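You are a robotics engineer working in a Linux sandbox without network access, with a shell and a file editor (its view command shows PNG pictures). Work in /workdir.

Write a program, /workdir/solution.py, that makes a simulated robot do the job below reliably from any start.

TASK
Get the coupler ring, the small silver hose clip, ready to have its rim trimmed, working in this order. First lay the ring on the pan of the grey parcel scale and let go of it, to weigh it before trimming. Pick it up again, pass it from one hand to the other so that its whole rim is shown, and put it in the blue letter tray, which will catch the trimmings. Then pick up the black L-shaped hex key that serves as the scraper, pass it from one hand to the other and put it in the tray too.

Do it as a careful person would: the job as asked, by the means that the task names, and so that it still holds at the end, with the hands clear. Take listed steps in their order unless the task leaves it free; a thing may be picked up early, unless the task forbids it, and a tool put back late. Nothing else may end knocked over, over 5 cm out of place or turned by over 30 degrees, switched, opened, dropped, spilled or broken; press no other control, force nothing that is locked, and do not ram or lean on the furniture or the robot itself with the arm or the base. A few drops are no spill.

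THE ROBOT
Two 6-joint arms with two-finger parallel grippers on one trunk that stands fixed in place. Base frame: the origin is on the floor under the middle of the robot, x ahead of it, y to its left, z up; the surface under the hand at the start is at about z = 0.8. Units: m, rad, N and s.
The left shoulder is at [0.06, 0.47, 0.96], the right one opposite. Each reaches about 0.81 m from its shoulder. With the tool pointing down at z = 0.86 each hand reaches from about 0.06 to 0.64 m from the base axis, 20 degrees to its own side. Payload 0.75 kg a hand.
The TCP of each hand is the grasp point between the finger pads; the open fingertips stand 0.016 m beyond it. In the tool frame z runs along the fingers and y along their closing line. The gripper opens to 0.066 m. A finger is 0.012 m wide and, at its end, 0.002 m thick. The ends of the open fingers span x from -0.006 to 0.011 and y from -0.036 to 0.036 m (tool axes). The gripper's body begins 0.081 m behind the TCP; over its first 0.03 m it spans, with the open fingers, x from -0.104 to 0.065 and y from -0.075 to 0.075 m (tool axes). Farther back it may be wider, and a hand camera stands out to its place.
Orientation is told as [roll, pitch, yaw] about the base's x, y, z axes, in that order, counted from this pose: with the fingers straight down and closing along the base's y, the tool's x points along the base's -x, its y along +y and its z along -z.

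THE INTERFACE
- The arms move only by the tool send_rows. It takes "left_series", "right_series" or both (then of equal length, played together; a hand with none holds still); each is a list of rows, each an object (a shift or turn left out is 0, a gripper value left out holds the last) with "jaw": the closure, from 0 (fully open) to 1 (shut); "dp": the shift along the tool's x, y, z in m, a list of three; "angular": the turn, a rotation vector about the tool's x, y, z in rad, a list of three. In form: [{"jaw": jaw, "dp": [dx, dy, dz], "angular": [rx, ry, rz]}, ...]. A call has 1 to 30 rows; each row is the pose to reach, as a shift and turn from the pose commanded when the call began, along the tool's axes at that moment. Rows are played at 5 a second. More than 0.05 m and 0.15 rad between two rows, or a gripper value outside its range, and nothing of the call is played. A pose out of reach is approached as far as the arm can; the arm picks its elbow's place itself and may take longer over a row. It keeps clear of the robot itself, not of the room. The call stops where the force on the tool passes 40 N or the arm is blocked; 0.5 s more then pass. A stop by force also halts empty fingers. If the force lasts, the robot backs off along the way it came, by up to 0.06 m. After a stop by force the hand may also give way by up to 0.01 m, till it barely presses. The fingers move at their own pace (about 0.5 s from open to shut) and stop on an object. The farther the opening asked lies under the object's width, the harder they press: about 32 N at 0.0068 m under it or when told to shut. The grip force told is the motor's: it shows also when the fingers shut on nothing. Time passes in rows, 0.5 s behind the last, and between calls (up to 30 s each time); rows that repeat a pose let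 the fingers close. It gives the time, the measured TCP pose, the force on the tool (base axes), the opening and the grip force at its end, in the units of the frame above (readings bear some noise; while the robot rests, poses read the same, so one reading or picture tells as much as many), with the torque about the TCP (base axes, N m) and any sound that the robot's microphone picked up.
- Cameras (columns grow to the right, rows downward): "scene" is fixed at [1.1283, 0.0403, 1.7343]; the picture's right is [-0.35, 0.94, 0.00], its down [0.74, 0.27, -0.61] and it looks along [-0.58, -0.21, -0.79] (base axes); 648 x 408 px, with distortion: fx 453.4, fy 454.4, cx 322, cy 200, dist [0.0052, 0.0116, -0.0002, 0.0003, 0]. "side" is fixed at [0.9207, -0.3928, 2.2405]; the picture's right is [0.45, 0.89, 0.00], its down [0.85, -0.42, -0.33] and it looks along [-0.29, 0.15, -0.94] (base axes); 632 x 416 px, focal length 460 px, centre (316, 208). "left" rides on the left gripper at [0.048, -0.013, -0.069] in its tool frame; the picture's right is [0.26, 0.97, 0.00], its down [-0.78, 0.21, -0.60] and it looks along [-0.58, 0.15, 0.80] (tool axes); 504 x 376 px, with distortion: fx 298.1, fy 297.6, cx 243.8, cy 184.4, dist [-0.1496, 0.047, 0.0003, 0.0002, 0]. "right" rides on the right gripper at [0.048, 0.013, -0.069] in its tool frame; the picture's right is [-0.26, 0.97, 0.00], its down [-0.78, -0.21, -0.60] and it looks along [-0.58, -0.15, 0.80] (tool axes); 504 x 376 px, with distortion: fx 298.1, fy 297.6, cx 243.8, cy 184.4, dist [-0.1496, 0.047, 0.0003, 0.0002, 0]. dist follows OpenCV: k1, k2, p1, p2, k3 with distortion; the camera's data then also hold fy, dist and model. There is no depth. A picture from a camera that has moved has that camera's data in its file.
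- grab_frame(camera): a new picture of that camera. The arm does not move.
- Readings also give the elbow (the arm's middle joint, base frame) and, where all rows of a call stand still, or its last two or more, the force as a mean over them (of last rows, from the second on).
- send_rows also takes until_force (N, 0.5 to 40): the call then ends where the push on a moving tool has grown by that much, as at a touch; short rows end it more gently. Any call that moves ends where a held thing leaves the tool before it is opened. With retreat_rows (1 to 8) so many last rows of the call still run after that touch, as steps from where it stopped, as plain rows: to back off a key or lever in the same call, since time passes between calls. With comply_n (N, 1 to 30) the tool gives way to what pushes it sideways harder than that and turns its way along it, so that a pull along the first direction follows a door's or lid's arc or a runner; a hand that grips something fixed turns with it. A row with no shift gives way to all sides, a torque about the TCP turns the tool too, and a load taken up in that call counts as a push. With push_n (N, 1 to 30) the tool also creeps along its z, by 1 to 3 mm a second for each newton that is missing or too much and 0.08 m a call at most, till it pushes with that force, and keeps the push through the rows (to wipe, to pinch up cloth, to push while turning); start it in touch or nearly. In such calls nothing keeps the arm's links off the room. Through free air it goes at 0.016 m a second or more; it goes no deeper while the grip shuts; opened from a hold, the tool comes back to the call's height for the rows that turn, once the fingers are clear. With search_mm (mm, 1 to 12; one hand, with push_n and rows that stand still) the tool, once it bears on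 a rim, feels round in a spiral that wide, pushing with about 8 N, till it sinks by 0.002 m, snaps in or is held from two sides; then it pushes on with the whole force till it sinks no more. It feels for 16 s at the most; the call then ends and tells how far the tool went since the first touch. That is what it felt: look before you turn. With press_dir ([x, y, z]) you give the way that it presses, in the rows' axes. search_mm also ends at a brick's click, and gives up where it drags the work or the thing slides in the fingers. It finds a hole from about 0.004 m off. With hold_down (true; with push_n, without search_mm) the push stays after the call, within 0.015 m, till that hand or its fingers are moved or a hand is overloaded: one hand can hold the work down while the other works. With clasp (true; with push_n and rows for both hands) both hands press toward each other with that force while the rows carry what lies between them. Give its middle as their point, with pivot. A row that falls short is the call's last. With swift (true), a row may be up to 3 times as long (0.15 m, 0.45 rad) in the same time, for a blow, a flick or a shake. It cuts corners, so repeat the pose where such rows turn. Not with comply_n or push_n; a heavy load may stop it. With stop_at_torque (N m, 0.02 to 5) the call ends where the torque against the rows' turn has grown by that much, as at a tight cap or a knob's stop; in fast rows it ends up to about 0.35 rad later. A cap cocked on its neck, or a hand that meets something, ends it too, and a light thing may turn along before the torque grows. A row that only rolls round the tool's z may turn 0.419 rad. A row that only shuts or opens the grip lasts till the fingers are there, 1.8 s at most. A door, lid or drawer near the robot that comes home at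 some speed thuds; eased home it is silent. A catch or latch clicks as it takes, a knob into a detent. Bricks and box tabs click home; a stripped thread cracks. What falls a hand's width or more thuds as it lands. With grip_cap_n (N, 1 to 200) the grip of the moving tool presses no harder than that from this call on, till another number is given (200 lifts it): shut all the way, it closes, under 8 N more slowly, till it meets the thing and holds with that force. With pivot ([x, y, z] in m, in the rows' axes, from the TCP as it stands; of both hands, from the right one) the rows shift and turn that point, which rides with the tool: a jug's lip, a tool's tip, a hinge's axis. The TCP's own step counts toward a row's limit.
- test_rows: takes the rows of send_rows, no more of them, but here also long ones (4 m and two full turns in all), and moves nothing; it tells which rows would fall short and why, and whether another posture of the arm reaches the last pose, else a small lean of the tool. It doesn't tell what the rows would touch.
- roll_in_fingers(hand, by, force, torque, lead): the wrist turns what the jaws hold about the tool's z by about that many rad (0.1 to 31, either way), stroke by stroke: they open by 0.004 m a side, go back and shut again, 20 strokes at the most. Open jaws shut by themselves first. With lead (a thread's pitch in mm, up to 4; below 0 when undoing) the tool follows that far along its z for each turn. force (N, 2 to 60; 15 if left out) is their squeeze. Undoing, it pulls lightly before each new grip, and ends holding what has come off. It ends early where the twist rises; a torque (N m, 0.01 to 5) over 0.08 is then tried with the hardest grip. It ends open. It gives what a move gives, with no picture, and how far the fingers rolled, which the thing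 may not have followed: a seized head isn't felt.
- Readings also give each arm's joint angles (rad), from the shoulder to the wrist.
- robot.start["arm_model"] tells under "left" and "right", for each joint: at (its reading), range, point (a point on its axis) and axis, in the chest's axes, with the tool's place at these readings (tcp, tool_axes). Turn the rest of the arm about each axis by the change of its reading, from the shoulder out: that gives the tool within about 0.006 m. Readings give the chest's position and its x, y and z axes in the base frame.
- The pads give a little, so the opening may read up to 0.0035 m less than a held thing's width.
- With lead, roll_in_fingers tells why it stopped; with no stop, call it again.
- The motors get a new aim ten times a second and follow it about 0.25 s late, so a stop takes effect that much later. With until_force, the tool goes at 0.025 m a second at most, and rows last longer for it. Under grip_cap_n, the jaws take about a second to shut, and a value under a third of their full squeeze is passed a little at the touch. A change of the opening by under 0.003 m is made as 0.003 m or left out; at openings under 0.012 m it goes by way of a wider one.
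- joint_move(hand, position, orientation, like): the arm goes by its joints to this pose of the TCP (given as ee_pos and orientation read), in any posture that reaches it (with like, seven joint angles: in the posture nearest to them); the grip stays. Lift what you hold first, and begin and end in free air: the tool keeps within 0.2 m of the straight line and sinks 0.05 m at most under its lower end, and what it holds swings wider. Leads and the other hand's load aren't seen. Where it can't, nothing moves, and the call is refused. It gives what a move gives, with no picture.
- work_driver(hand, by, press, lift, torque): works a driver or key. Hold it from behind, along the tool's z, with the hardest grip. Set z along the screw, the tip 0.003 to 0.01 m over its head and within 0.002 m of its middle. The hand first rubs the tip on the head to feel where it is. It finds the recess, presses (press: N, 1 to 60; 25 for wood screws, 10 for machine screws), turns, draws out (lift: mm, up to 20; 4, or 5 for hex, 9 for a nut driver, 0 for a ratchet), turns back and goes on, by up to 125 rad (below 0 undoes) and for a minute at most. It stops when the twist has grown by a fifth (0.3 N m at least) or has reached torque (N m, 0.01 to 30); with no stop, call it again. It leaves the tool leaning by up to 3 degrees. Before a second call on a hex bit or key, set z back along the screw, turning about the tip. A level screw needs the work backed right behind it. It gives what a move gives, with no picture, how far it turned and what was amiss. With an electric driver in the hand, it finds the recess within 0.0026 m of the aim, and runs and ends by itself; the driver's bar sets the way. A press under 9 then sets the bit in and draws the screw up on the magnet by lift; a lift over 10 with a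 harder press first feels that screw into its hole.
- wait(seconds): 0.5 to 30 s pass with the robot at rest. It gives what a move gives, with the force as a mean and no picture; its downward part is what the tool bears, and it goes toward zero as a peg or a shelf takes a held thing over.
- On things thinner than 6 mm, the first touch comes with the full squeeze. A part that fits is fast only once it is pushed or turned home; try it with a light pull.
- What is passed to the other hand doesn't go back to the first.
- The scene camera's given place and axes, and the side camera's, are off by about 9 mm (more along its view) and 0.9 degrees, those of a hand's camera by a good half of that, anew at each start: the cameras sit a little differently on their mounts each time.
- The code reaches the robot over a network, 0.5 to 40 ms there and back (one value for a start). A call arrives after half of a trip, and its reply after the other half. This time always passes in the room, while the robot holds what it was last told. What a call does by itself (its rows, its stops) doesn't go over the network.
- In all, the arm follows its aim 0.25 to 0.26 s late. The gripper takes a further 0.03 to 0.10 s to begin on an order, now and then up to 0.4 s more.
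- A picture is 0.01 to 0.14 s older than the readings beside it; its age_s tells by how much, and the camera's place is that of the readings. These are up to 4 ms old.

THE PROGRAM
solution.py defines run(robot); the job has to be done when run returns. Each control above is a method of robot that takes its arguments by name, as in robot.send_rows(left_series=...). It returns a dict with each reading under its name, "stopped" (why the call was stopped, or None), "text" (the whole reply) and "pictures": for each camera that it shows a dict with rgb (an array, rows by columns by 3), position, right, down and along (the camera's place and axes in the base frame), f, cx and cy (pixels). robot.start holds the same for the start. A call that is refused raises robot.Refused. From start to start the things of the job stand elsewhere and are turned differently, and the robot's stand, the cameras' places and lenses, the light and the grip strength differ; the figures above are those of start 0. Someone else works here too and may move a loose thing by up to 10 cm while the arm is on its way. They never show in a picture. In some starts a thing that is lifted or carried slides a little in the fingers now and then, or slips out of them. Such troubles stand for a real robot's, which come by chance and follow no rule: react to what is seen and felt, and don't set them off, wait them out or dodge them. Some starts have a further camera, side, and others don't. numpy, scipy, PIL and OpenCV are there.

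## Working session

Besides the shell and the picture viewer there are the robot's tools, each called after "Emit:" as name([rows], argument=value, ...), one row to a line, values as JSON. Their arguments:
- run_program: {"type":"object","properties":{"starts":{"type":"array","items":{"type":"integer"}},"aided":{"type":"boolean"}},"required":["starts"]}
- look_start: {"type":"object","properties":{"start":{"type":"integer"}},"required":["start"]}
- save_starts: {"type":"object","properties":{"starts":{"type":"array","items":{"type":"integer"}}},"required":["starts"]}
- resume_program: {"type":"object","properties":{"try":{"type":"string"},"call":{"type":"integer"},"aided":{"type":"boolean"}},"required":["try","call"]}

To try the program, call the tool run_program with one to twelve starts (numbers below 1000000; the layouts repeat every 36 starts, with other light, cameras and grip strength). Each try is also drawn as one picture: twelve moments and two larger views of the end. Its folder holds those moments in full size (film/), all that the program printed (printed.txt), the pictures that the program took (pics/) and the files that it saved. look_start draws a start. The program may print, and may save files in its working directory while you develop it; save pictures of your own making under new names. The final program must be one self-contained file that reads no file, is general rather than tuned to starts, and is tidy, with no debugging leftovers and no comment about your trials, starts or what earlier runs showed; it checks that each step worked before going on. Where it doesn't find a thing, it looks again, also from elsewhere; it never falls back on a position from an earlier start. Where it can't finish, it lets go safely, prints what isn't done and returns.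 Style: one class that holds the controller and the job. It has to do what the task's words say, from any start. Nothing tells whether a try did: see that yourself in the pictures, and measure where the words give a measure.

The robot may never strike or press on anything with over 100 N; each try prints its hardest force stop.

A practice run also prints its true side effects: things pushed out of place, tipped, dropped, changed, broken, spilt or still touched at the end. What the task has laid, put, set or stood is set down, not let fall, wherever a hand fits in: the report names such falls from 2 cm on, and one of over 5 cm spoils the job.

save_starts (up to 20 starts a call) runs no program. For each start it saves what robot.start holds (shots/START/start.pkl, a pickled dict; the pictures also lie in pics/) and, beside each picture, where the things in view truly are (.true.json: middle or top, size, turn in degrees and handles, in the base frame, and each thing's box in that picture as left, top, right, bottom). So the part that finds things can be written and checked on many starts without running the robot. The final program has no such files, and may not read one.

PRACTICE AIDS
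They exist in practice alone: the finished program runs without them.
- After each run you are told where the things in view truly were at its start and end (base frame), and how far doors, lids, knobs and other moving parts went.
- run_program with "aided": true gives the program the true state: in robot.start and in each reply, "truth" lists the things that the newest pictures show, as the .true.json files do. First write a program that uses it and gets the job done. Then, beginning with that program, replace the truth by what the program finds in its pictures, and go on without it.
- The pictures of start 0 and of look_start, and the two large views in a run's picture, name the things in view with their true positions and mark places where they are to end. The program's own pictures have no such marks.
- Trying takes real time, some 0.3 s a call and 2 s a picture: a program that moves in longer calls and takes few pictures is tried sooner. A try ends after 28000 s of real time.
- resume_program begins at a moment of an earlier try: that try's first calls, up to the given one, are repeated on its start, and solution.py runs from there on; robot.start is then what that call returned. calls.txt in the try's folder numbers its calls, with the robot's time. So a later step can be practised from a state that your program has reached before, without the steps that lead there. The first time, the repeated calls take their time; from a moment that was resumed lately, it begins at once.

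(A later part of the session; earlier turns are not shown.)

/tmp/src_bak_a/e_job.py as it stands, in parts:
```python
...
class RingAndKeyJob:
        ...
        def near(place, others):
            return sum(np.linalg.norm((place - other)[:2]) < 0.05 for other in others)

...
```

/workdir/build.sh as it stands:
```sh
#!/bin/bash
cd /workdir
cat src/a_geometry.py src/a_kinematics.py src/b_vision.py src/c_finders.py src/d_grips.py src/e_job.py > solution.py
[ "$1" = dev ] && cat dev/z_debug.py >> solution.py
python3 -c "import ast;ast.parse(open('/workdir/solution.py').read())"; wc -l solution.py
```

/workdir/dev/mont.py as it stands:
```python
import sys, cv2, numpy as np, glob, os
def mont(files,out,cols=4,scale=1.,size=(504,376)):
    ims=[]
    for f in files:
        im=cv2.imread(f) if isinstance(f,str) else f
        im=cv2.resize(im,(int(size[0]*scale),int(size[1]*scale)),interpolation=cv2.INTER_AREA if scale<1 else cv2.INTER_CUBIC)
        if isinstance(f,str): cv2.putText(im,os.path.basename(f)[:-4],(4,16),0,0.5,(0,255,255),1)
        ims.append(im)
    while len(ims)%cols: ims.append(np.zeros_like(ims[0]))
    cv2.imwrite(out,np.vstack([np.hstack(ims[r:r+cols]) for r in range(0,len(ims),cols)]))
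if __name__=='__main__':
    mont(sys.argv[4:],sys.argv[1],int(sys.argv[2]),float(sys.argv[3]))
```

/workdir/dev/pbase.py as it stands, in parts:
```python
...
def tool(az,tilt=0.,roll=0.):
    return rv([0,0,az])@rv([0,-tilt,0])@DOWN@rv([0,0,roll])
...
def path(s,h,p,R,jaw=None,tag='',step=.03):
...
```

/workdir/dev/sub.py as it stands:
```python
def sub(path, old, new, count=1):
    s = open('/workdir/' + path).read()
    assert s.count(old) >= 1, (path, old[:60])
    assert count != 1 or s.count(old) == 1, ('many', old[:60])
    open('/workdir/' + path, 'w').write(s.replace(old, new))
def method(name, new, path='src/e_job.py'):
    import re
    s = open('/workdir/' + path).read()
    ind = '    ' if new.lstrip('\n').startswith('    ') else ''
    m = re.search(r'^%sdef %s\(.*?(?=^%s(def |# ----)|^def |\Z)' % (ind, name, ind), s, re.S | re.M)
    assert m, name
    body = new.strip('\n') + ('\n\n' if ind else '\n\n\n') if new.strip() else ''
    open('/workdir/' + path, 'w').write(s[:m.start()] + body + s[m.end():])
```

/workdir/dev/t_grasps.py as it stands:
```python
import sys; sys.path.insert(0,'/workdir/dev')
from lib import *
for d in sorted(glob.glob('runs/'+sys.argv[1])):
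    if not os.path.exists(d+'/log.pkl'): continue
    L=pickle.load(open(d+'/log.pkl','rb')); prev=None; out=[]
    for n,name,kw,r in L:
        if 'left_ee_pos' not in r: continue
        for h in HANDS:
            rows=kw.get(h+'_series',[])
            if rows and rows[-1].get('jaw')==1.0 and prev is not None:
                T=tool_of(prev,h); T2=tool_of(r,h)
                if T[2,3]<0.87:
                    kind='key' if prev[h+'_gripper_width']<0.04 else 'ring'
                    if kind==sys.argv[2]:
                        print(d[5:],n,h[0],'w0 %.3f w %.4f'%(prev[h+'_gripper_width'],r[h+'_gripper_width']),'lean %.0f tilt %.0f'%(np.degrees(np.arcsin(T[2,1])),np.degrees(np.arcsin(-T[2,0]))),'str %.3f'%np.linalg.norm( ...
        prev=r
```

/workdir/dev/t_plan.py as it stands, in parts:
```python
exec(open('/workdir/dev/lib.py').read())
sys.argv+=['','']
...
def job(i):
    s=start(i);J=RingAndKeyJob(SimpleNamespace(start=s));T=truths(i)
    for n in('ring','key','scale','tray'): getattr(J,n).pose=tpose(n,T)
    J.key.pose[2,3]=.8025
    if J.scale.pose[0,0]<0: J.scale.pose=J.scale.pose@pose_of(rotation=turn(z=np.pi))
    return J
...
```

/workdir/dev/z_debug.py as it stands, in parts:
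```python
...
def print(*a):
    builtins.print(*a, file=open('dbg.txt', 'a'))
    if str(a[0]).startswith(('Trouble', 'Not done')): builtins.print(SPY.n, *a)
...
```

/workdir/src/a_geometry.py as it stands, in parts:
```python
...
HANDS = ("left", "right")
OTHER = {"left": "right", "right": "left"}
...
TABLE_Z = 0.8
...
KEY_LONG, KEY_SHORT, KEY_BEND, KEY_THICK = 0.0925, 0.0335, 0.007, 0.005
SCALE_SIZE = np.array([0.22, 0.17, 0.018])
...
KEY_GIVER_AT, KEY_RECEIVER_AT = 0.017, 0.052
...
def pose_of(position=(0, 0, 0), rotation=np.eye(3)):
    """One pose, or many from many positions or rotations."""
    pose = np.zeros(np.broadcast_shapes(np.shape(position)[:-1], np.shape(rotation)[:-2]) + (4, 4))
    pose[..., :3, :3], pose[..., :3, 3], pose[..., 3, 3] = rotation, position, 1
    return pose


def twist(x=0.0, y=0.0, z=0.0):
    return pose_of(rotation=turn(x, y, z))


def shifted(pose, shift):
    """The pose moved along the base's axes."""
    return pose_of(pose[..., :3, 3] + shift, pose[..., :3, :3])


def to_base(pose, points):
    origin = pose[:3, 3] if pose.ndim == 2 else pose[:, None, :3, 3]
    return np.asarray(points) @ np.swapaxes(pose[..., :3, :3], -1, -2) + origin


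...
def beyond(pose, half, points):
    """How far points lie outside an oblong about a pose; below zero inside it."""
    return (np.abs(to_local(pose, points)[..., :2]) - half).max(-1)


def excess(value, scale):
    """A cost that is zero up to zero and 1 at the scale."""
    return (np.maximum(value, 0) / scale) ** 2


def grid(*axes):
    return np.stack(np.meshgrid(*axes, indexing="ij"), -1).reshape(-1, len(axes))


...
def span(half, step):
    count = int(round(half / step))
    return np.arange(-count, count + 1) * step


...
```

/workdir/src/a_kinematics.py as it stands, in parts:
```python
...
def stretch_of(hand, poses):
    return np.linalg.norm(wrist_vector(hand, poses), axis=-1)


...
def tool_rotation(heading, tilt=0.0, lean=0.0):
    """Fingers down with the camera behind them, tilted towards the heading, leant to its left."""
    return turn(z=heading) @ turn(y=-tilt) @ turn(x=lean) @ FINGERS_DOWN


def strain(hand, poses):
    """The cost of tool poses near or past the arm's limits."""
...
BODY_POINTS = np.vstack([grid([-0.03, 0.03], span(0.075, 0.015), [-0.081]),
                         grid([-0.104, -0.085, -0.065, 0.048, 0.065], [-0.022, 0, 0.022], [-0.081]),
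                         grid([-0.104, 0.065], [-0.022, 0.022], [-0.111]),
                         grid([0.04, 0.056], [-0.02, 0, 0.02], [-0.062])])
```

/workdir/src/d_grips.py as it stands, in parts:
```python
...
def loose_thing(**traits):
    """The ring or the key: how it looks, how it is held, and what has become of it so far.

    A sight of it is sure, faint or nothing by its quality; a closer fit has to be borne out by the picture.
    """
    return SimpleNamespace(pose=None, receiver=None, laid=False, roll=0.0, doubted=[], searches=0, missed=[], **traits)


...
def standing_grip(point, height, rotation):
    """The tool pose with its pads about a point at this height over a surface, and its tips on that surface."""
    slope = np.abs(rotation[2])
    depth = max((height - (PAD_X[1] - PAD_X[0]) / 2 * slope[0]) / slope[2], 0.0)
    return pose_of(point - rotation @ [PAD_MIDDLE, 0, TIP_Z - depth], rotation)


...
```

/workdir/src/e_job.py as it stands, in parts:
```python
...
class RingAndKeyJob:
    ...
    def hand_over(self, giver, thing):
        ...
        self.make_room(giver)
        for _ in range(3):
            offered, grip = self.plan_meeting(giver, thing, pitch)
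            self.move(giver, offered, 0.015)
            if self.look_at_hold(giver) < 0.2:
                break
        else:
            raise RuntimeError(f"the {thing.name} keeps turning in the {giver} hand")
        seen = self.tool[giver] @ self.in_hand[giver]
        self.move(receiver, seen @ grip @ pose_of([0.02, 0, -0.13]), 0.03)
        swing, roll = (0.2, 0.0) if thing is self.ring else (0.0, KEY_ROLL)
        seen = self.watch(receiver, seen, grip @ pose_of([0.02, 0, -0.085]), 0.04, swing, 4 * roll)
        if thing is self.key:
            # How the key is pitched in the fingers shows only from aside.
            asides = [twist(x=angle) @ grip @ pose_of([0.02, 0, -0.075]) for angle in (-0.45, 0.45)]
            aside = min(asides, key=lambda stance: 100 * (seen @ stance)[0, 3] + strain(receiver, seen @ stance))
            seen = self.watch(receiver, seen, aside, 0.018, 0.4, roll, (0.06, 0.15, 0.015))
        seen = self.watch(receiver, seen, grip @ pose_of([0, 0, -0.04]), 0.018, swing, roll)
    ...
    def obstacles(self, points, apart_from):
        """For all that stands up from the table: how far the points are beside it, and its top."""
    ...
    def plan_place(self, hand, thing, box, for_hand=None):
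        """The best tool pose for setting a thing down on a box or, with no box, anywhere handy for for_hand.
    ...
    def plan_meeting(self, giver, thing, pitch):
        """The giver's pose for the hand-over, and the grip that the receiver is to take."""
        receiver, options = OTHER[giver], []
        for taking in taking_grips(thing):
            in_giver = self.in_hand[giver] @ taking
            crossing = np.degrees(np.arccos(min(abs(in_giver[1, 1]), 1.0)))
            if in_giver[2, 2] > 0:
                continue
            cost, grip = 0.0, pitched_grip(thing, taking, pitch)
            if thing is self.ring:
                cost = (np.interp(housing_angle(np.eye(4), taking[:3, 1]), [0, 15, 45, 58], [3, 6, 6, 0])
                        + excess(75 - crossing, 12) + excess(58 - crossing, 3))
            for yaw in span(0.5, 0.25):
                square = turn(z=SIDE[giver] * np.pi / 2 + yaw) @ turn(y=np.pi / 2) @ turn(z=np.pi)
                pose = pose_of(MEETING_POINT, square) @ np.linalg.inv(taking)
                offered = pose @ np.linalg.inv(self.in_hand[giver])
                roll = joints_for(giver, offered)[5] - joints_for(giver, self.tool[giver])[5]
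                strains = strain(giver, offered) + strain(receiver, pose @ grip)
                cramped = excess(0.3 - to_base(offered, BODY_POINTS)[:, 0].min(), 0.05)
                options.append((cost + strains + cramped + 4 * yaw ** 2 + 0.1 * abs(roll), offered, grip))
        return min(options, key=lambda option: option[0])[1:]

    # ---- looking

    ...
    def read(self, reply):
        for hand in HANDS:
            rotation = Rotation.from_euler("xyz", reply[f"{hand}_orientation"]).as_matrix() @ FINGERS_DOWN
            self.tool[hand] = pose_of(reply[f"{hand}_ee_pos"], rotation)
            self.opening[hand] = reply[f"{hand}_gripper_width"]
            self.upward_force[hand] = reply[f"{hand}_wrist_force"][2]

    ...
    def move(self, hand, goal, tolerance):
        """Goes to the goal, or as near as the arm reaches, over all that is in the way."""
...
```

```bash
cd /workdir; cat > /tmp/ed.py <<'E'
import sys; sys.path.insert(0,'/workdir/dev')
from sub import *
J='src/e_job.py'
sub('src/d_grips.py','''    return SimpleNamespace(pose=None, receiver=None, laid=False, roll=0.0, doubted=[], searches=0, missed=[], **traits)''',
'''    return SimpleNamespace(pose=None, receiver=None, laid=False, roll=0.0, searches=0,
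                           doubted=[], missed=[], meetings=[], **traits)''')
sub(J,'''        return min(options, key=lambda option: option[0])[1:]

''','''        _, offered, grip = min(options, key=lambda option: option[0])
        return shifted(offered, self.meeting_shift(giver, thing, offered, grip)), grip

    def meeting_shift(self, giver, thing, offered, grip):
        """A shift that takes a meeting away from earlier ones, and the black key from before the dark scale."""
        receiver, pose = OTHER[giver], offered @ self.in_hand[giver]
        shifts = grid(np.arange(0, 0.13, 0.03), span(0.12, 0.03), [0.0])
        costs = (strain(giver, shifted(offered, shifts)) + (shifts ** 2).sum(1) / 0.1 ** 2
                 + 3 * near(offered[:3, 3] + shifts, thing.meetings))
        for back in (0.0, 0.04, 0.085):
            stance = pose @ grip @ pose_of([0, 0, -back])
            eye = (stance @ self.camera_on_tool[receiver])[:3, 3]
            rays = to_base(pose, thing.body) - eye
            behind = eye + rays * (TABLE_Z - eye[2]) / np.minimum(rays[:, 2:], -0.02) + shifts[:, None]
            dark = beyond(self.scale.pose, SCALE_SIZE[:2] / 2, behind) < 0.03
            costs += strain(receiver, shifted(stance, shifts)) + 4 * (thing is self.key) * dark.mean(1)
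        return shifts[costs.argmin()]

''')
sub(J,'''        seen = self.tool[giver] @ self.in_hand[giver]
        self.move(receiver''','''        thing.meetings.append(offered[:3, 3])
        seen = self.tool[giver] @ self.in_hand[giver]
        self.move(receiver''')
E
python3 /tmp/ed.py && ./build.sh dev && python3 dev/names.py; cat > dev/t_meet.py <<'E'
exec(open('/workdir/dev/t_plan.py').read().split("if __name__")[0])
for i in range(36):
    J=job(i); r=min(HANDS,key=lambda h:J.plan_place(h,J.ring,J.tray).cost); g=OTHER[r]
    J.held[g]=J.key; G=standing_grip(np.array([KEY_GIVER_AT,0,0.]),KEY_THICK/2,tool_rotation(0)); J.in_hand[g]=np.linalg.inv(G); out=[]
    for k in range(3):
        o,grip=J.plan_meeting(g,J.key,.3); J.key.meetings.append(o[:3,3]); out.append((o@J.in_hand[g]@[KEY_RECEIVER_AT,0,0,1])[:2].round(2).tolist())
    print(i,r[0],J.scale.pose[:2,3].round(2),out,round(float(stretch_of(g,o)),3))
E
python3 dev/t_meet.py
```

```text
1678 solution.py
undefined set()
no such attr set() unused methods set()
unused set()
long lines 12
0 r [ 0.34 -0.27] [[0.42, -0.0], [0.42, -0.06], [0.42, 0.06]] 0.412
1 r [ 0.32 -0.12] [[0.42, -0.0], [0.42, -0.06], [0.42, 0.06]] 0.412
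2 r [ 0.32 -0.25] [[0.42, -0.0], [0.42, -0.06], [0.42, 0.06]] 0.412
3 r [ 0.36 -0.22] [[0.42, -0.0], [0.42, -0.06], [0.42, 0.06]] 0.412
4 r [ 0.32 -0.26] [[0.42, -0.0], [0.42, -0.06], [0.42, 0.06]] 0.412
5 r [ 0.32 -0.16] [[0.42, -0.0], [0.42, -0.06], [0.42, 0.06]] 0.412
6 l [0.32 0.  ] [[0.42, -0.06], [0.48, -0.03], [0.51, 0.03]] 0.535
7 l [ 0.32 -0.06] [[0.51, 0.0], [0.51, -0.06], [0.51, 0.06]] 0.552
8 r [ 0.33 -0.17] [[0.42, -0.0], [0.42, -0.06], [0.42, 0.06]] 0.412
9 r [ 0.34 -0.17] [[0.42, -0.0], [0.42, -0.06], [0.42, 0.06]] 0.412
10 r [ 0.32 -0.29] [[0.42, -0.0], [0.42, -0.06], [0.42, 0.06]] 0.412
11 r [ 0.32 -0.27] [[0.42, -0.0], [0.42, -0.06], [0.42, 0.06]] 0.412
12 r [ 0.32 -0.25] [[0.42, -0.0], [0.42, -0.06], [0.42, 0.06]] 0.412
13 r [ 0.35 -0.32] [[0.42, -0.0], [0.42, -0.06], [0.42, 0.06]] 0.412
14 l [0.32 0.05] [[0.42, 0.0], [0.42, -0.06], [0.48, 0.0]] 0.494
15 l [ 0.32 -0.11] [[0.51, 0.0], [0.51, -0.06], [0.51, 0.06]] 0.552
16 r [ 0.32 -0.19] [[0.42, -0.0], [0.42, -0.06], [0.42, 0.06]] 0.412
17 r [ 0.34 -0.17] [[0.42, -0.0], [0.42, -0.06], [0.42, 0.06]] 0.412
18 r [ 0.32 -0.26] [[0.42, -0.0], [0.42, -0.06], [0.42, 0.06]] 0.412
19 l [ 0.32 -0.12] [[0.51, -0.03], [0.51, 0.03], [0.51, -0.09]] 0.482
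20 r [ 0.32 -0.2 ] [[0.42, -0.0], [0.42, -0.06], [0.42, 0.06]] 0.412
21 r [ 0.37 -0.22] [[0.42, -0.0], [0.42, -0.06], [0.42, 0.06]] 0.412
22 r [ 0.32 -0.22] [[0.42, -0.0], [0.42, -0.06], [0.42, 0.06]] 0.412
23 l [ 0.38 -0.01] [[0.42, -0.06], [0.48, -0.06], [0.42, -0.12]] 0.387
24 l [ 0.32 -0.07] [[0.51, 0.0], [0.51, -0.06], [0.51, 0.06]] 0.552
25 r [ 0.38 -0.22] [[0.42, -0.0], [0.42, -0.06], [0.42, 0.06]] 0.412
26 l [ 0.32 -0.01] [[0.42, -0.06], [0.48, -0.06], [0.51, 0.0]] 0.519
27 r [ 0.32 -0.21] [[0.42, -0.0], [0.42, -0.06], [0.42, 0.06]] 0.412
28 r [ 0.32 -0.2 ] [[0.42, -0.0], [0.42, -0.06], [0.42, 0.06]] 0.412
29 l [0.32 0.  ] [[0.42, -0.06], [0.48, -0.03], [0.51, 0.03]] 0.535
30 r [ 0.32 -0.27] [[0.42, -0.0], [0.42, -0.06], [0.42, 0.06]] 0.412
31 r [ 0.32 -0.16] [[0.42, -0.0], [0.42, -0.06], [0.42, 0.06]] 0.412
32 r [ 0.32 -0.08] [[0.42, -0.0], [0.42, 0.06], [0.48, -0.0]] 0.494
33 r [ 0.32 -0.19] [[0.42, -0.0], [0.42, -0.06], [0.42, 0.06]] 0.412
34 r [ 0.32 -0.07] [[0.42, -0.0], [0.42, 0.06], [0.48, -0.0]] 0.494
35 l [ 0.34 -0.07] [[0.51, -0.03], [0.51, 0.03], [0.42, -0.12]] 0.387
```

```bash
cd /workdir; cat > /tmp/t.py <<'E'
exec(open('/workdir/dev/t_plan.py').read().split("if __name__")[0])
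for i in (7,20):
  J=job(i); r=min(HANDS,key=lambda h:J.plan_place(h,J.ring,J.tray).cost); g=OTHER[r]
  for name in ('key','ring'):
   for head,tilt in ((0,0),(np.pi,0),(0,.4),(np.pi,-.4),(1,.8)):
    th=getattr(J,name); J.held[g]=th
    if name=='key' and head==1: continue
    G=standing_grip(np.array([KEY_GIVER_AT,0,0.]),KEY_THICK/2,tool_rotation(head,tilt)) if name=='key' else standing_grip(np.zeros(3),.006,tool_rotation(head+2.6,tilt)); J.in_hand[g]=np.linalg.inv(G)
    for pitch in (.2,.4):
        o,grip=J.plan_meeting(g,th,pitch); P=o@J.in_hand[g]
        st=[grip,grip@pose_of([.02,0,-.13])]+[twist(x=a)@grip@pose_of([.02,0,-.075]) for a in (-.45,.45)]
        lo=lambda T:(lambda p:p[p[:,2].argmin()].round(2))(to_base(T,BODY_POINTS))
        print(i,name,round(head,1),tilt,pitch,'giver',lo(o),'recv',[lo(P@s).tolist() for s in st[:2]],round(float(max(stretch_of(r,P@s) for s in st)),3))
E
python3 /tmp/t.py
```

```text
7 key 0 0 0.2 giver [ 0.49 -0.1   0.9 ] recv [[0.53, 0.11, 0.88], [0.53, 0.23, 0.93]] 0.617
7 key 0 0 0.4 giver [ 0.49 -0.1   0.9 ] recv [[0.53, 0.12, 0.91], [0.53, 0.24, 0.97]] 0.625
7 key 3.1 0 0.2 giver [ 0.53 -0.1   0.94] recv [[0.53, 0.11, 0.88], [0.53, 0.23, 0.93]] 0.617
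7 key 3.1 0 0.4 giver [ 0.53 -0.1   0.94] recv [[0.53, 0.12, 0.91], [0.53, 0.24, 0.97]] 0.625
7 key 0 0.4 0.2 giver [ 0.49 -0.13  0.94] recv [[0.53, 0.11, 0.88], [0.53, 0.23, 0.93]] 0.617
7 key 0 0.4 0.4 giver [ 0.49 -0.13  0.94] recv [[0.53, 0.12, 0.91], [0.53, 0.24, 0.97]] 0.625
7 key 3.1 -0.4 0.2 giver [ 0.53 -0.11  0.99] recv [[0.53, 0.11, 0.88], [0.53, 0.23, 0.93]] 0.617
7 key 3.1 -0.4 0.4 giver [ 0.53 -0.11  0.99] recv [[0.53, 0.12, 0.91], [0.53, 0.24, 0.97]] 0.625
7 ring 0 0 0.2 giver [ 0.42 -0.09  0.89] recv [[0.44, 0.11, 0.88], [0.44, 0.23, 0.93]] 0.508
7 ring 0 0 0.4 giver [ 0.42 -0.09  0.89] recv [[0.44, 0.13, 0.91], [0.44, 0.24, 0.98]] 0.511
7 ring 3.1 0 0.2 giver [ 0.42 -0.09  0.89] recv [[0.44, 0.11, 0.88], [0.44, 0.23, 0.93]] 0.508
7 ring 3.1 0 0.4 giver [ 0.42 -0.09  0.89] recv [[0.44, 0.13, 0.91], [0.44, 0.24, 0.98]] 0.511
7 ring 0 0.4 0.2 giver [ 0.46 -0.1   0.91] recv [[0.44, 0.11, 0.88], [0.44, 0.23, 0.93]] 0.508
7 ring 0 0.4 0.4 giver [ 0.46 -0.1   0.91] recv [[0.44, 0.13, 0.91], [0.44, 0.24, 0.98]] 0.511
7 ring 3.1 -0.4 0.2 giver [ 0.46 -0.1   0.91] recv [[0.44, 0.11, 0.88], [0.44, 0.23, 0.93]] 0.508
7 ring 3.1 -0.4 0.4 giver [ 0.46 -0.1   0.91] recv [[0.44, 0.13, 0.91], [0.44, 0.24, 0.98]] 0.511
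7 ring 1 0.8 0.2 giver [ 0.32 -0.07  0.93] recv [[0.47, 0.1, 0.88], [0.5, 0.22, 0.93]] 0.597
7 ring 1 0.8 0.4 giver [ 0.32 -0.07  0.93] recv [[0.47, 0.12, 0.91], [0.5, 0.22, 0.98]] 0.609
20 key 0 0 0.2 giver [0.44 0.1  0.9 ] recv [[0.4, -0.11, 0.88], [0.4, -0.23, 0.93]] 0.535
20 key 0 0 0.4 giver [0.44 0.1  0.9 ] recv [[0.4, -0.12, 0.91], [0.4, -0.24, 0.97]] 0.546
20 key 3.1 0 0.2 giver [0.4  0.1  0.94] recv [[0.4, -0.11, 0.88], [0.4, -0.23, 0.93]] 0.535
20 key 3.1 0 0.4 giver [0.4  0.1  0.94] recv [[0.4, -0.12, 0.91], [0.4, -0.24, 0.97]] 0.546
20 key 0 0.4 0.2 giver [0.44 0.13 0.94] recv [[0.4, -0.11, 0.88], [0.4, -0.23, 0.93]] 0.535
20 key 0 0.4 0.4 giver [0.44 0.13 0.94] recv [[0.4, -0.12, 0.91], [0.4, -0.24, 0.97]] 0.546
20 key 3.1 -0.4 0.2 giver [0.4  0.11 0.99] recv [[0.4, -0.11, 0.88], [0.4, -0.23, 0.93]] 0.535
20 key 3.1 -0.4 0.4 giver [0.4  0.11 0.99] recv [[0.4, -0.12, 0.91], [0.4, -0.24, 0.97]] 0.546
20 ring 0 0 0.2 giver [0.42 0.09 0.89] recv [[0.4, -0.11, 0.88], [0.4, -0.23, 0.93]] 0.537
20 ring 0 0 0.4 giver [0.42 0.09 0.89] recv [[0.4, -0.13, 0.91], [0.4, -0.24, 0.98]] 0.557
20 ring 3.1 0 0.2 giver [0.42 0.09 0.89] recv [[0.4, -0.11, 0.88], [0.4, -0.23, 0.93]] 0.537
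20 ring 3.1 0 0.4 giver [0.42 0.09 0.89] recv [[0.4, -0.13, 0.91], [0.4, -0.24, 0.98]] 0.557
20 ring 0 0.4 0.2 giver [0.41 0.11 0.91] recv [[0.37, -0.1, 0.88], [0.34, -0.22, 0.93]] 0.478
20 ring 0 0.4 0.4 giver [0.41 0.11 0.91] recv [[0.37, -0.12, 0.91], [0.34, -0.22, 0.98]] 0.508
20 ring 3.1 -0.4 0.2 giver [0.45 0.07 0.87] recv [[0.4, -0.11, 0.88], [0.4, -0.23, 0.93]] 0.537
20 ring 3.1 -0.4 0.4 giver [0.45 0.07 0.87] recv [[0.4, -0.13, 0.91], [0.4, -0.24, 0.98]] 0.557
20 ring 1 0.8 0.2 giver [0.5  0.12 0.93] recv [[0.4, -0.08, 0.88], [0.4, -0.2, 0.93]] 0.521
20 ring 1 0.8 0.4 giver [0.5  0.12 0.93] recv [[0.4, -0.1, 0.91], [0.4, -0.21, 0.98]] 0.524
```

```bash
cd /workdir; cat > /tmp/ed.py <<'E'
import sys; sys.path.insert(0,'/workdir/dev')
from sub import *
method('meeting_shift','''
    def meeting_shift(self, giver, thing, offered, grip):
        """A shift that takes a meeting clear of the tray and of earlier tries, and the key from before the dark pan."""
        receiver, pose = OTHER[giver], offered @ self.in_hand[giver]
        shifts = grid(np.arange(0, 0.13, 0.03), span(0.12, 0.03), [0.0, 0.02, 0.04])
        stances = [pose @ grip @ pose_of([0, 0, -back]) for back in (0.0, 0.04, 0.085)]
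        costs = (shifts ** 2).sum(1) / 0.1 ** 2 + 3 * near(offered[:3, 3] + shifts, thing.meetings)
        for hand, tool in [(giver, offered)] + [(receiver, stance) for stance in stances]:
            points = to_base(shifted(tool, shifts), BODY_POINTS)
            gaps = [np.maximum(beside, points[..., 2] - top).min(1) for beside, top in self.obstacles(points, thing)]
            costs += strain(hand, shifted(tool, shifts)) + excess(0.06 - np.min(gaps, 0), 0.015)
        for stance in stances:
            eye = (stance @ self.camera_on_tool[receiver])[:3, 3]
            rays = to_base(pose, thing.body) - eye
            eyes = eye + shifts[:, None]
            behind = eyes + rays * (TABLE_Z - eyes[..., 2:]) / np.minimum(rays[:, 2:], -0.02)
            costs += 4 * (thing is self.key) * (beyond(self.scale.pose, SCALE_SIZE[:2] / 2, behind) < 0.03).mean(1)
        return shifts[costs.argmin()]
''')
E
python3 /tmp/ed.py && ./build.sh dev && python3 dev/names.py; awk 'length>120' src/*.py; sed -i 's/\[:2\].round(2).tolist())$/[:3].round(2).tolist())/' dev/t_meet.py; python3 dev/t_meet.py | cut -c1-70
```

```text
1681 solution.py
undefined set()
no such attr set() unused methods set()
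unused set()
long lines 12
0 r [ 0.34 -0.27] [[0.42, -0.0, 0.97], [0.42, -0.06, 0.97], [0.42, 0.0
1 r [ 0.32 -0.12] [[0.42, -0.0, 1.01], [0.42, -0.06, 1.01], [0.42, 0.0
2 r [ 0.32 -0.25] [[0.42, -0.0, 0.97], [0.42, -0.06, 0.97], [0.42, 0.0
3 r [ 0.36 -0.22] [[0.42, -0.0, 0.97], [0.42, -0.06, 0.97], [0.42, 0.0
4 r [ 0.32 -0.26] [[0.42, -0.03, 0.97], [0.42, 0.03, 1.01], [0.48, -0.
5 r [ 0.32 -0.16] [[0.42, -0.0, 1.01], [0.42, -0.06, 1.01], [0.42, 0.0
6 l [0.32 0.  ] [[0.42, -0.03, 1.01], [0.48, -0.03, 1.01], [0.42, -0.0
7 l [ 0.32 -0.06] [[0.42, -0.09, 1.01], [0.51, 0.0, 1.01], [0.48, -0.0
8 r [ 0.33 -0.17] [[0.42, -0.0, 0.97], [0.42, -0.06, 0.97], [0.42, 0.0
9 r [ 0.34 -0.17] [[0.42, -0.0, 0.97], [0.42, -0.06, 0.97], [0.42, 0.0
10 r [ 0.32 -0.29] [[0.42, 0.03, 0.99], [0.42, -0.03, 1.01], [0.48, -0
11 r [ 0.32 -0.27] [[0.42, -0.0, 0.97], [0.42, -0.06, 0.97], [0.42, 0.
12 r [ 0.32 -0.25] [[0.42, -0.0, 0.97], [0.42, -0.06, 0.97], [0.42, 0.
13 r [ 0.35 -0.32] [[0.42, -0.0, 0.97], [0.42, 0.06, 0.97], [0.42, -0.
14 l [0.32 0.05] [[0.42, -0.03, 0.99], [0.45, 0.03, 1.01], [0.48, -0.0
15 l [ 0.32 -0.11] [[0.51, 0.0, 1.01], [0.51, -0.06, 1.01], [0.51, 0.0
16 r [ 0.32 -0.19] [[0.42, -0.0, 1.01], [0.42, 0.06, 0.99], [0.42, -0.
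17 r [ 0.34 -0.17] [[0.42, -0.0, 0.97], [0.42, -0.06, 0.97], [0.42, 0.
18 r [ 0.32 -0.26] [[0.42, -0.0, 0.97], [0.42, -0.06, 0.97], [0.42, 0.
19 l [ 0.32 -0.12] [[0.51, 0.0, 1.01], [0.51, -0.06, 1.01], [0.51, 0.0
20 r [ 0.32 -0.2 ] [[0.42, -0.0, 0.97], [0.42, -0.06, 0.97], [0.42, 0.
21 r [ 0.37 -0.22] [[0.42, -0.0, 0.97], [0.42, 0.06, 0.97], [0.42, -0.
22 r [ 0.32 -0.22] [[0.42, 0.03, 0.99], [0.42, -0.03, 1.01], [0.48, -0
23 l [ 0.38 -0.01] [[0.42, -0.06, 0.97], [0.48, -0.06, 0.97], [0.42, -
24 l [ 0.32 -0.07] [[0.51, 0.0, 1.01], [0.45, -0.09, 1.01], [0.51, -0.
25 r [ 0.38 -0.22] [[0.42, -0.0, 0.97], [0.42, -0.06, 0.97], [0.42, 0.
26 l [ 0.32 -0.01] [[0.42, -0.06, 0.97], [0.48, -0.06, 0.97], [0.51, 0
27 r [ 0.32 -0.21] [[0.42, -0.0, 1.01], [0.42, -0.06, 0.97], [0.42, 0.
28 r [ 0.32 -0.2 ] [[0.42, -0.0, 0.99], [0.42, 0.06, 0.99], [0.42, -0.
29 l [0.32 0.  ] [[0.42, -0.03, 1.01], [0.48, -0.03, 1.01], [0.42, -0.
30 r [ 0.32 -0.27] [[0.42, -0.0, 0.97], [0.42, -0.06, 0.97], [0.42, 0.
31 r [ 0.32 -0.16] [[0.42, -0.0, 0.99], [0.42, 0.06, 0.97], [0.42, -0.
32 r [ 0.32 -0.08] [[0.42, -0.0, 1.01], [0.42, 0.06, 0.99], [0.42, -0.
33 r [ 0.32 -0.19] [[0.42, -0.0, 0.97], [0.42, -0.06, 0.97], [0.42, 0.
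34 r [ 0.32 -0.07] [[0.42, -0.0, 1.01], [0.42, 0.06, 1.01], [0.48, -0.
35 l [ 0.34 -0.07] [[0.51, 0.0, 1.01], [0.51, -0.06, 1.01], [0.42, -0.
```

```bash
cd /workdir; sed -n '/Done: getting ready/,/Done: weighing/p' runs/018_start95/dbg.txt | cut -c1-150 | grep -v "box \|survey"; python3 dev/t_grasps.py '01[678]_start*' ring | sort -k1,1 | awk '{print}' | tail -75 | cut -c1-110
```

```text
Done: getting ready
[10] t20 find ring
  [13] sight ring q 0.43 sup 0.54 shown 1.00 at [0.293 0.228 0.806] off [35. -9.  0.]
[13] t27 pick_up right ring
  [17] look_closer ring sup 0.52 shown 1.00 moved [ 4.5 -8.5  0.5] rot [ 2.  0. -1.] hturn -5
  [19] look_closer ring sup 0.45 shown 1.00 moved [ 2.4  1.4 -3. ] rot [ 2.  1. -0.] hturn -0
  [21] look_closer ring sup 0.39 shown 1.00 moved [ 0.2 -2.3  2.6] rot [ 1. -1.  0.] hturn -12
  [26] touched, off goal mm [-0.8  1.5  0.8] tilt 45
Trouble in weighing the ring: the right hand shut to 0.0000 m, so not on the ring
[27] t54 recover 
[30] t59 find ring
  [34] sight ring q 0.39 sup 0.54 shown 1.00 at [0.305 0.255 0.805] off [ 4. 36. -1.]
[36] t77 pick_up left ring
  [38] look_closer ring sup 0.55 shown 1.00 moved [1.9 5.4 4.7] rot [-0. -1.  0.] hturn -4
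  [40] look_closer ring sup 0.46 shown 1.00 moved [-0.6  0.1 -3.5] rot [-0. -2.  0.] hturn 0
  [42] look_closer ring sup 0.51 shown 1.00 moved [ 0.2 -2.3 -3.2] rot [ 0. -1.  0.] hturn 4
  [49] touched, off goal mm [0.7 0.2 1.2] tilt 5
  [50] grasp w 0.0411 in hand [ 3.5 -0.  11. ]
  [53] look_at_hold ring sup 0.72 shown 0.78 moved [-1.   2.2  0.4] rot [ 1. -2.  0.] hturn 0
[53] t96 put left ring scale
  place cost 0.1 tilt 4 at [ 0.38  -0.028  0.835]
  [56] look_at_hold ring sup 0.53 shown 0.77 moved [ 0.1  0.  -0.2] rot [1. 1. 0.] hturn -4
  [61] touched, off goal mm [-0.9  1.9 -2. ] tilt 4
[63] t109 find ring
  [66] sight ring q 1.16 sup 0.61 shown 1.00 at [ 0.38  -0.026  0.821] off [ 4. -5. -3.]
Done: weighing the ring
016_start26 93 r w0 0.066 w 0.0407 lean 1 tilt -0 str 0.536 z 834.3 dz -0.7 dxy [-2.  -0.5] Fz 12 
016_start27 27 l w0 0.065 w 0.0408 lean 1 tilt 30 str 0.503 z 824.4 dz -0.1 dxy [ 0.1 -2.4] Fz 11 
016_start27 71 l w0 0.066 w 0.0392 lean -0 tilt 36 str 0.587 z 840.5 dz -0.3 dxy [-7.2 -1.3] Fz 4 
016_start28 26 l w0 0.066 w 0.0405 lean 0 tilt 30 str 0.529 z 821.5 dz -0.2 dxy [0.3 1.2] Fz 7 
016_start28 68 l w0 0.066 w 0.0403 lean -0 tilt 30 str 0.589 z 831.2 dz 0.1 dxy [-0.7  0.2] Fz 0 
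016_start29 29 l w0 0.066 w 0.0408 lean -0 tilt 0 str 0.341 z 815.1 dz -0.1 dxy [-0.2  0.4] Fz 11 
016_start29 69 r w0 0.066 w 0.0410 lean -0 tilt 1 str 0.550 z 831.2 dz -0.2 dxy [-0.4 -1. ] Fz 7 
016_start30 101 r w0 0.065 w 0.0410 lean -0 tilt 0 str 0.329 z 833.9 dz 0.0 dxy [ 2.1 -3.6] Fz 15 
016_start30 137 l w0 0.065 w 0.0408 lean -0 tilt -0 str 0.554 z 814.0 dz -0.5 dxy [-0.5  0.7] Fz 4 
016_start30 41 r w0 0.066 w 0.0410 lean 0 tilt 6 str 0.562 z 816.8 dz 0.1 dxy [ 1.3 -3.1] Fz 8 
016_start30 80 r w0 0.066 w 0.0410 lean 0 tilt 0 str 0.368 z 833.8 dz 0.1 dxy [-0.6 -1.3] Fz 13 
016_start31 32 l w0 0.066 w 0.0409 lean 0 tilt 25 str 0.469 z 812.4 dz 0.1 dxy [0.1 0. ] Fz 9 
016_start31 68 l w0 0.066 w 0.0409 lean -0 tilt 26 str 0.584 z 840.3 dz -0.9 dxy [-1.9  2.6] Fz 3 
016_start32 27 l w0 0.066 w 0.0407 lean 0 tilt 10 str 0.399 z 817.5 dz 0.0 dxy [1.5 2.4] Fz 6 
016_start32 63 l w0 0.066 w 0.0410 lean -0 tilt 10 str 0.575 z 835.2 dz -0.2 dxy [0.9 0.9] Fz 1 
016_start33 26 l w0 0.066 w 0.0409 lean 0 tilt 30 str 0.413 z 822.5 dz -0.1 dxy [-0.6 -0.5] Fz 11 
016_start33 70 l w0 0.066 w 0.0479 lean 1 tilt 36 str 0.592 z 827.6 dz -0.2 dxy [3.8 2.1] Fz 6 
016_start34 28 l w0 0.066 w 0.0396 lean -0 tilt 10 str 0.377 z 816.1 dz -0.2 dxy [-0.9  0.5] Fz 15 
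016_start34 70 l w0 0.065 w 0.0408 lean -0 tilt 11 str 0.573 z 836.0 dz -0.5 dxy [2.1 2.4] Fz 6 
016_start35 30 l w0 0.066 w 0.0407 lean -1 tilt 10 str 0.358 z 817.9 dz 0.3 dxy [-0.4 -0.8] Fz 10 
016_start35 65 r w0 0.066 w 0.0407 lean 0 tilt 0 str 0.511 z 832.7 dz 0.0 dxy [-0.5  1.6] Fz 6 
017_start37 31 l w0 0.066 w 0.0391 lean 0 tilt 20 str 0.465 z 822.7 dz -0.5 dxy [-0.4 -0.7] Fz 5 
017_start37 73 r w0 0.066 w 0.0403 lean -0 tilt 0 str 0.452 z 833.7 dz -0.5 dxy [-0.4 -1.1] Fz 10 
017_start38 36 l w0 0.066 w 0.0411 lean -0 tilt 30 str 0.443 z 817.0 dz -0.1 dxy [-1.5  1. ] Fz 8 
017_start38 78 l w0 0.066 w 0.0407 lean 0 tilt 40 str 0.596 z 831.8 dz -0.2 dxy [2.  0.4] Fz 4 
017_start39 26 l w0 0.065 w 0.0410 lean 0 tilt 30 str 0.463 z 816.1 dz -0.3 dxy [ 1.  -1.2] Fz 9 
017_start39 69 l w0 0.066 w 0.0394 lean 0 tilt 46 str 0.595 z 839.8 dz -0.4 dxy [0.8 1.9] Fz 3 
017_start43 36 l w0 0.065 w 0.0405 lean -0 tilt 5 str 0.400 z 818.3 dz -0.1 dxy [ 1.4 -1. ] Fz 13 
017_start43 86 r w0 0.065 w 0.0391 lean 0 tilt -0 str 0.485 z 834.3 dz -0.4 dxy [ 0.8 -0.6] Fz 9 
017_start44 27 l w0 0.066 w 0.0406 lean -1 tilt 25 str 0.367 z 816.7 dz 0.0 dxy [ 0.1 -0.2] Fz 12 
017_start44 69 l w0 0.066 w 0.0398 lean 0 tilt 31 str 0.582 z 841.4 dz -0.8 dxy [-6.   0.1] Fz 4 
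017_start45 29 l w0 0.066 w 0.0410 lean 0 tilt 31 str 0.428 z 819.2 dz -0.1 dxy [0.9 1.1] Fz 6 
017_start45 63 l w0 0.066 w 0.0392 lean -0 tilt 35 str 0.588 z 839.5 dz -0.1 dxy [0.3 0.4] Fz 3 
017_start49 102 l w0 0.065 w 0.0402 lean 0 tilt -0 str 0.560 z 820.4 dz -0.8 dxy [0.6 0.1] Fz 7 
017_start49 30 r w0 0.066 w 0.0408 lean -0 tilt 0 str 0.515 z 818.3 dz -0.5 dxy [0.5 1.4] Fz 11 
017_start49 70 r w0 0.066 w 0.0408 lean 1 tilt 0 str 0.348 z 835.7 dz -0.5 dxy [-1.4 -2. ] Fz 14 
017_start50 29 l w0 0.066 w 0.0406 lean 0 tilt 0 str 0.269 z 815.9 dz -0.1 dxy [1.1 1.8] Fz 18 
017_start50 70 r w0 0.066 w 0.0403 lean 0 tilt 0 str 0.581 z 832.0 dz -0.9 dxy [ 0.7 -2.4] Fz 9 
017_start56 35 l w0 0.066 w 0.0410 lean 0 tilt 31 str 0.513 z 818.8 dz 0.0 dxy [2.8 3.1] Fz 7 
017_start56 78 l w0 0.066 w 0.0402 lean 0 tilt 36 str 0.581 z 838.5 dz 0.0 dxy [2.9 1.8] Fz 2 
017_start59 28 r w0 0.066 w 0.0391 lean 1 tilt 46 str 0.594 z 818.0 dz -1.2 dxy [-1.3 -0.4] Fz 4 
017_start59 71 r w0 0.066 w 0.0406 lean -1 tilt -0 str 0.564 z 837.7 dz -0.5 dxy [-0.4 -0.1] Fz 7 
017_start60 31 l w0 0.066 w 0.0498 lean 0 tilt 5 str 0.366 z 819.6 dz -0.3 dxy [-0.5  3.3] Fz 10 
017_start60 68 r w0 0.066 w 0.0394 lean 0 tilt 1 str 0.492 z 834.2 dz -0.2 dxy [-1.2  0.3] Fz 8 
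017_start60 91 r w0 0.066 w 0.0402 lean 0 tilt -0 str 0.562 z 834.8 dz -0.1 dxy [-0.6  0.1] Fz 2 
017_start61 28 l w0 0.066 w 0.0406 lean 0 tilt 31 str 0.442 z 818.7 dz -0.2 dxy [-0.2  0.8] Fz 5 
017_start61 74 l w0 0.065 w 0.0403 lean 0 tilt 41 str 0.593 z 837.3 dz -0.8 dxy [0.8 1.7] Fz 2 
018_start101 129 r w0 0.066 w 0.0406 lean -0 tilt -0 str 0.553 z 831.5 dz -0.2 dxy [ 0.5 -0.4] Fz 3 
018_start101 85 l w0 0.066 w 0.0392 lean 0 tilt -0 str 0.336 z 815.3 dz -0.5 dxy [1.7 7.3] Fz 12 
018_start43 29 l w0 0.065 w 0.0405 lean -0 tilt 5 str 0.416 z 818.9 dz -0.3 dxy [-1.5 -2.1] Fz 11 
018_start43 52 l w0 0.065 w 0.0408 lean 1 tilt 5 str 0.458 z 818.3 dz 0.2 dxy [-0.7 -0.7] Fz 10 
018_start43 87 r w0 0.065 w 0.0408 lean -1 tilt 0 str 0.497 z 833.9 dz 0.0 dxy [ 0.8 -0.3] Fz 11 
018_start49 115 l w0 0.065 w 0.0408 lean 0 tilt -0 str 0.560 z 820.3 dz -0.4 dxy [ 0.7 -1.1] Fz 6 
018_start49 31 r w0 0.066 w 0.0408 lean -1 tilt 0 str 0.516 z 818.6 dz -0.8 dxy [-0.2 -2.2] Fz 10 
018_start49 80 r w0 0.065 w 0.0408 lean 0 tilt 0 str 0.383 z 836.4 dz -0.9 dxy [-1.3 -0.4] Fz 6 
018_start59 28 r w0 0.066 w 0.0394 lean 0 tilt 46 str 0.591 z 818.8 dz -0.6 dxy [-1.2 -0.8] Fz 5 
018_start59 72 r w0 0.066 w 0.0409 lean 0 tilt 1 str 0.548 z 839.3 dz -1.0 dxy [-0.5 -1.1] Fz 5 
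018_start60 31 l w0 0.066 w 0.0482 lean 0 tilt 5 str 0.369 z 819.1 dz -0.2 dxy [-0.7  2.4] Fz 10 
018_start60 74 r w0 0.066 w 0.0400 lean -0 tilt -0 str 0.492 z 834.3 dz -0.2 dxy [-1.5  0. ] Fz 7 
018_start79 31 l w0 0.065 w 0.0403 lean -0 tilt 10 str 0.400 z 818.9 dz 0.0 dxy [-1.3 -2.2] Fz 13 
018_start79 65 r w0 0.066 w 0.0407 lean 0 tilt 0 str 0.487 z 833.5 dz 0.2 dxy [-0.8 -0.4] Fz 9 
018_start85 110 l w0 0.065 w 0.0391 lean 0 tilt -0 str 0.558 z 819.8 dz -0.2 dxy [-1.3 -1.2] Fz 9 
018_start85 31 r w0 0.066 w 0.0410 lean -0 tilt -0 str 0.514 z 818.3 dz -0.6 dxy [-0.4 -0.4] Fz 10 
018_start85 70 r w0 0.066 w 0.0408 lean -0 tilt 1 str 0.351 z 835.5 dz -0.4 dxy [-1.2  0.8] Fz 11 
018_start86 36 l w0 0.066 w 0.0407 lean -0 tilt 0 str 0.324 z 816.1 dz -0.4 dxy [-0.6  3.2] Fz 8 
018_start86 73 r w0 0.066 w 0.0403 lean 1 tilt 15 str 0.586 z 835.8 dz -0.7 dxy [ 0.1 -2.4] Fz 4 
018_start92 27 l w0 0.066 w 0.0408 lean -0 tilt 30 str 0.504 z 821.3 dz -0.3 dxy [-0.3  0.4] Fz 6 
018_start92 89 l w0 0.066 w 0.0406 lean 0 tilt 36 str 0.590 z 839.6 dz -0.3 dxy [0.3 0.9] Fz 2 
018_start95 27 r w0 0.066 w 0.0000 lean 0 tilt 45 str 0.589 z 818.6 dz -1.4 dxy [-0.2 -1.5] Fz 2 MISS
018_start95 50 l w0 0.066 w 0.0411 lean 0 tilt 5 str 0.316 z 816.5 dz 0.2 dxy [ 0.7 -0.2] Fz 12 
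018_start95 88 r w0 0.066 w 0.0407 lean -0 tilt -0 str 0.551 z 837.0 dz -0.4 dxy [-0.7  0.1] Fz 4 
018_start96 30 l w0 0.066 w 0.0483 lean 1 tilt 10 str 0.386 z 821.0 dz 0.3 dxy [-0.3  0.7] Fz 9 
018_start96 66 r w0 0.066 w 0.0406 lean 1 tilt 0 str 0.508 z 834.1 dz -0.1 dxy [-2.1  0.1] Fz 7 
018_start97 29 l w0 0.066 w 0.0405 lean 1 tilt 31 str 0.439 z 818.6 dz -0.4 dxy [-0.8  0.9] Fz 2 
018_start97 72 l w0 0.066 w 0.0403 lean 0 tilt 46 str 0.597 z 836.6 dz -0.2 dxy [1.2 1.6] Fz 2 
```

```bash
cd /workdir; sed -n '/Done: getting ready/,/Done: weighing/p' runs/018_start101/dbg.txt | cut -c1-150 | grep -v "survey"; for d in runs/01[678]_start*; do echo "$d $(grep -c 'sight ring' $d/dbg.txt) $(grep 'sight ring' $d/dbg.txt | awk '{printf "%s ", $5}'| cut -c1-100)"; done
```

```text
Done: getting ready
[10] t20 find ring
  [13] sight ring q 0.03 sup 0.19 shown 0.74 at [0.74  0.299 0.806] off [-87.  84.  -0.]
  [15] sight ring q 0.00 sup 0.13 shown 1.00 at [0.896 0.321 0.809] off [ 69. 107.   3.]
  [19] sight ring q 0.00 sup 0.02 shown 1.00 at [1.016 0.254 0.806] off [189.  40.  -0.]
  [26] sight ring q 0.13 sup 0.25 shown 1.00 at [0.965 0.288 0.804] off [139.  74.  -2.]
  [28] sight ring q 0.02 sup 0.26 shown 1.00 at [ 0.828 -0.043  0.803] off [  -0. -165.   -3.]
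  [30] sight ring q 0.12 sup 0.23 shown 1.00 at [0.997 0.485 0.807] off [172.  87.   1.]
  [33] sight ring q 0.20 sup 0.33 shown 1.00 at [0.552 0.083 0.814] off [-148. -117.   14.]
  [35] sight ring q 0.11 sup 0.32 shown 1.00 at [0.419 0.259 0.811] off [-133.  176.   -3.]
  [37] sight ring q 0.08 sup 0.22 shown 1.00 at [0.661 0.313 0.806] off [-39. -87.   6.]
  [41] sight ring q 0.26 sup 0.35 shown 1.00 at [ 0.821 -0.026  0.828] off [121. -26.  28.]
  [44] sight ring q 0.07 sup 0.28 shown 1.00 at [ 0.842 -0.051  0.804] off [ 21. -25. -24.]
  [47] sight ring q 0.07 sup 0.18 shown 1.00 at [0.563 0.21  0.806] off [13. 10.  6.]
  [49] sight ring q 0.09 sup 0.24 shown 0.89 at [0.386 0.335 0.812] off [-164.  -65.   12.]
  [51] sight ring q 0.10 sup 0.24 shown 1.00 at [0.543 0.134 0.807] off [ -7. 134.   7.]
  [53] sight ring q 0.10 sup 0.27 shown 1.00 at [0.24  0.102 0.812] off [-160.  -98.   12.]
  [58] sight ring q 0.10 sup 0.11 shown 1.00 at [ 0.683 -0.151  0.828] off [-17.  49.  28.]
  [62] sight ring q 0.07 sup 0.28 shown 1.00 at [0.379 0.267 0.806] off [ -21. -133.    6.]
  [64] sight ring q 0.22 sup 0.36 shown 1.00 at [0.257 0.004 0.839] off [-143.    4.   39.]
  [66] sight ring q 0.55 sup 0.61 shown 1.00 at [0.256 0.187 0.802] off [ -2. 184. -37.]
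  [69] box scale sup 0.86 shown 0.88 at [0.322 0.001 0.797] tilt 0.3
    box now [0.331 0.007]
[69] t147 pick_up left ring
  [71] look_closer ring sup 0.53 shown 1.00 moved [-13.9   1.5  -4.9] rot [-0.  1. -0.] hturn -4
  [74] look_closer ring sup 0.58 shown 1.00 moved [-3.7  0.9  3.7] rot [-0. -2.  0.] hturn -4
  [76] look_closer ring sup 0.52 shown 1.00 moved [ 0.  -1.7  0.2] rot [ 0. -1.  0.] hturn 0
  [84] touched, off goal mm [-0.3 -1.1 -0.4] tilt 0
  [85] grasp w 0.0392 in hand [ 3.5 -0.  10.6]
  [88] look_at_hold ring sup 0.74 shown 0.73 moved [ 1.8 -0.3  0.4] rot [-1. -1. -0.] hturn -8
[88] t173 put left ring scale
  place cost 0.1 tilt 0 at [ 0.358 -0.004  0.835]
  [92] look_at_hold ring sup 0.66 shown 0.73 moved [-0.3  0.2  0.1] rot [0. 1. 0.] hturn -8
  [104] touched, off goal mm [-1.1  0.4 -2.6] tilt 0
[106] t194 find ring
  [110] sight ring q 1.18 sup 0.67 shown 1.00 at [0.358 0.    0.813] off [  4.  -0. -11.]
  [110] box scale sup 0.70 shown 0.66 at [0.327 0.001 0.796] tilt 1.2
Done: weighing the ring
runs/016_start26 6 0.62 0.61 1.03 1.23 1.23 1.22 
runs/016_start27 5 0.55 0.96 1.03 1.32 1.06 
runs/016_start28 5 0.58 0.54 0.52 1.11 1.50 
runs/016_start29 5 0.69 1.13 0.94 1.23 1.20 
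runs/016_start30 8 0.56 0.52 1.20 1.26 0.52 1.21 1.15 1.15 
runs/016_start31 6 0.53 0.60 1.31 1.31 1.18 1.13 
runs/016_start32 5 0.50 0.51 0.50 1.25 1.31 
runs/016_start33 5 0.51 1.37 1.27 1.29 1.26 
runs/016_start34 6 0.56 0.34 0.84 1.35 0.97 0.91 
runs/016_start35 5 0.64 0.72 0.68 0.91 1.25 
runs/017_start37 5 0.54 0.99 0.86 1.28 0.75 
runs/017_start38 6 0.58 0.65 1.25 1.32 1.15 1.11 
runs/017_start39 5 0.52 1.12 0.75 1.21 1.15 
runs/017_start43 6 0.65 0.55 0.49 0.49 0.47 1.00 
runs/017_start44 5 0.52 0.65 0.62 1.21 1.16 
runs/017_start45 5 0.56 1.28 1.25 1.14 1.24 
runs/017_start49 6 0.61 1.31 1.35 1.12 1.21 1.22 
runs/017_start50 5 0.55 1.49 1.49 1.35 1.31 
runs/017_start56 6 0.51 0.55 1.10 1.03 0.94 1.08 
runs/017_start59 5 0.54 1.14 1.18 1.01 0.93 
runs/017_start60 6 0.67 1.37 1.15 0.58 1.28 1.20 
runs/017_start61 5 0.56 0.97 1.13 1.22 1.24 
runs/018_start101 23 0.03 0.00 0.00 0.13 0.02 0.12 0.20 0.11 0.08 0.26 0.07 0.07 0.09 0.10 0.10 0.10 0.07 0.22 0.55 1.18 
runs/018_start43 6 0.56 0.60 0.95 1.06 0.88 0.98 
runs/018_start49 7 0.57 1.17 1.37 1.28 1.14 1.29 1.23 
runs/018_start59 5 0.51 1.11 1.41 1.17 1.19 
runs/018_start60 6 0.63 1.10 1.03 0.73 1.23 1.15 
runs/018_start79 5 0.48 1.12 1.50 1.27 1.10 
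runs/018_start85 6 0.60 1.40 1.42 1.38 1.43 1.06 
runs/018_start86 6 0.62 0.61 1.49 1.37 1.25 1.24 
runs/018_start92 9 0.44 1.04 1.00 0.27 0.11 0.25 0.43 1.20 1.15 
runs/018_start95 6 0.43 0.39 1.16 1.18 0.78 0.83 
runs/018_start96 5 0.62 1.41 1.40 1.26 1.19 
runs/018_start97 5 0.50 1.41 1.39 1.00 0.89 
```

```bash
cd /workdir; ls runs/018_start101/pics | head -12; python3 dev/mont.py v/a.png 2 1.1 runs/018_start101/pics/000_scene.png $(ls runs/018_start101/pics/*scene.png | sed -n 2p) runs/018_start101/ov_013.jpg runs/018_start101/ov_064.jpg
```

```text
000_left.json
000_left.png
000_right.json
000_right.png
000_scene.json
000_scene.png
000_side.json
000_side.png
002_left.json
002_left.png
004_right.json
004_right.png
```

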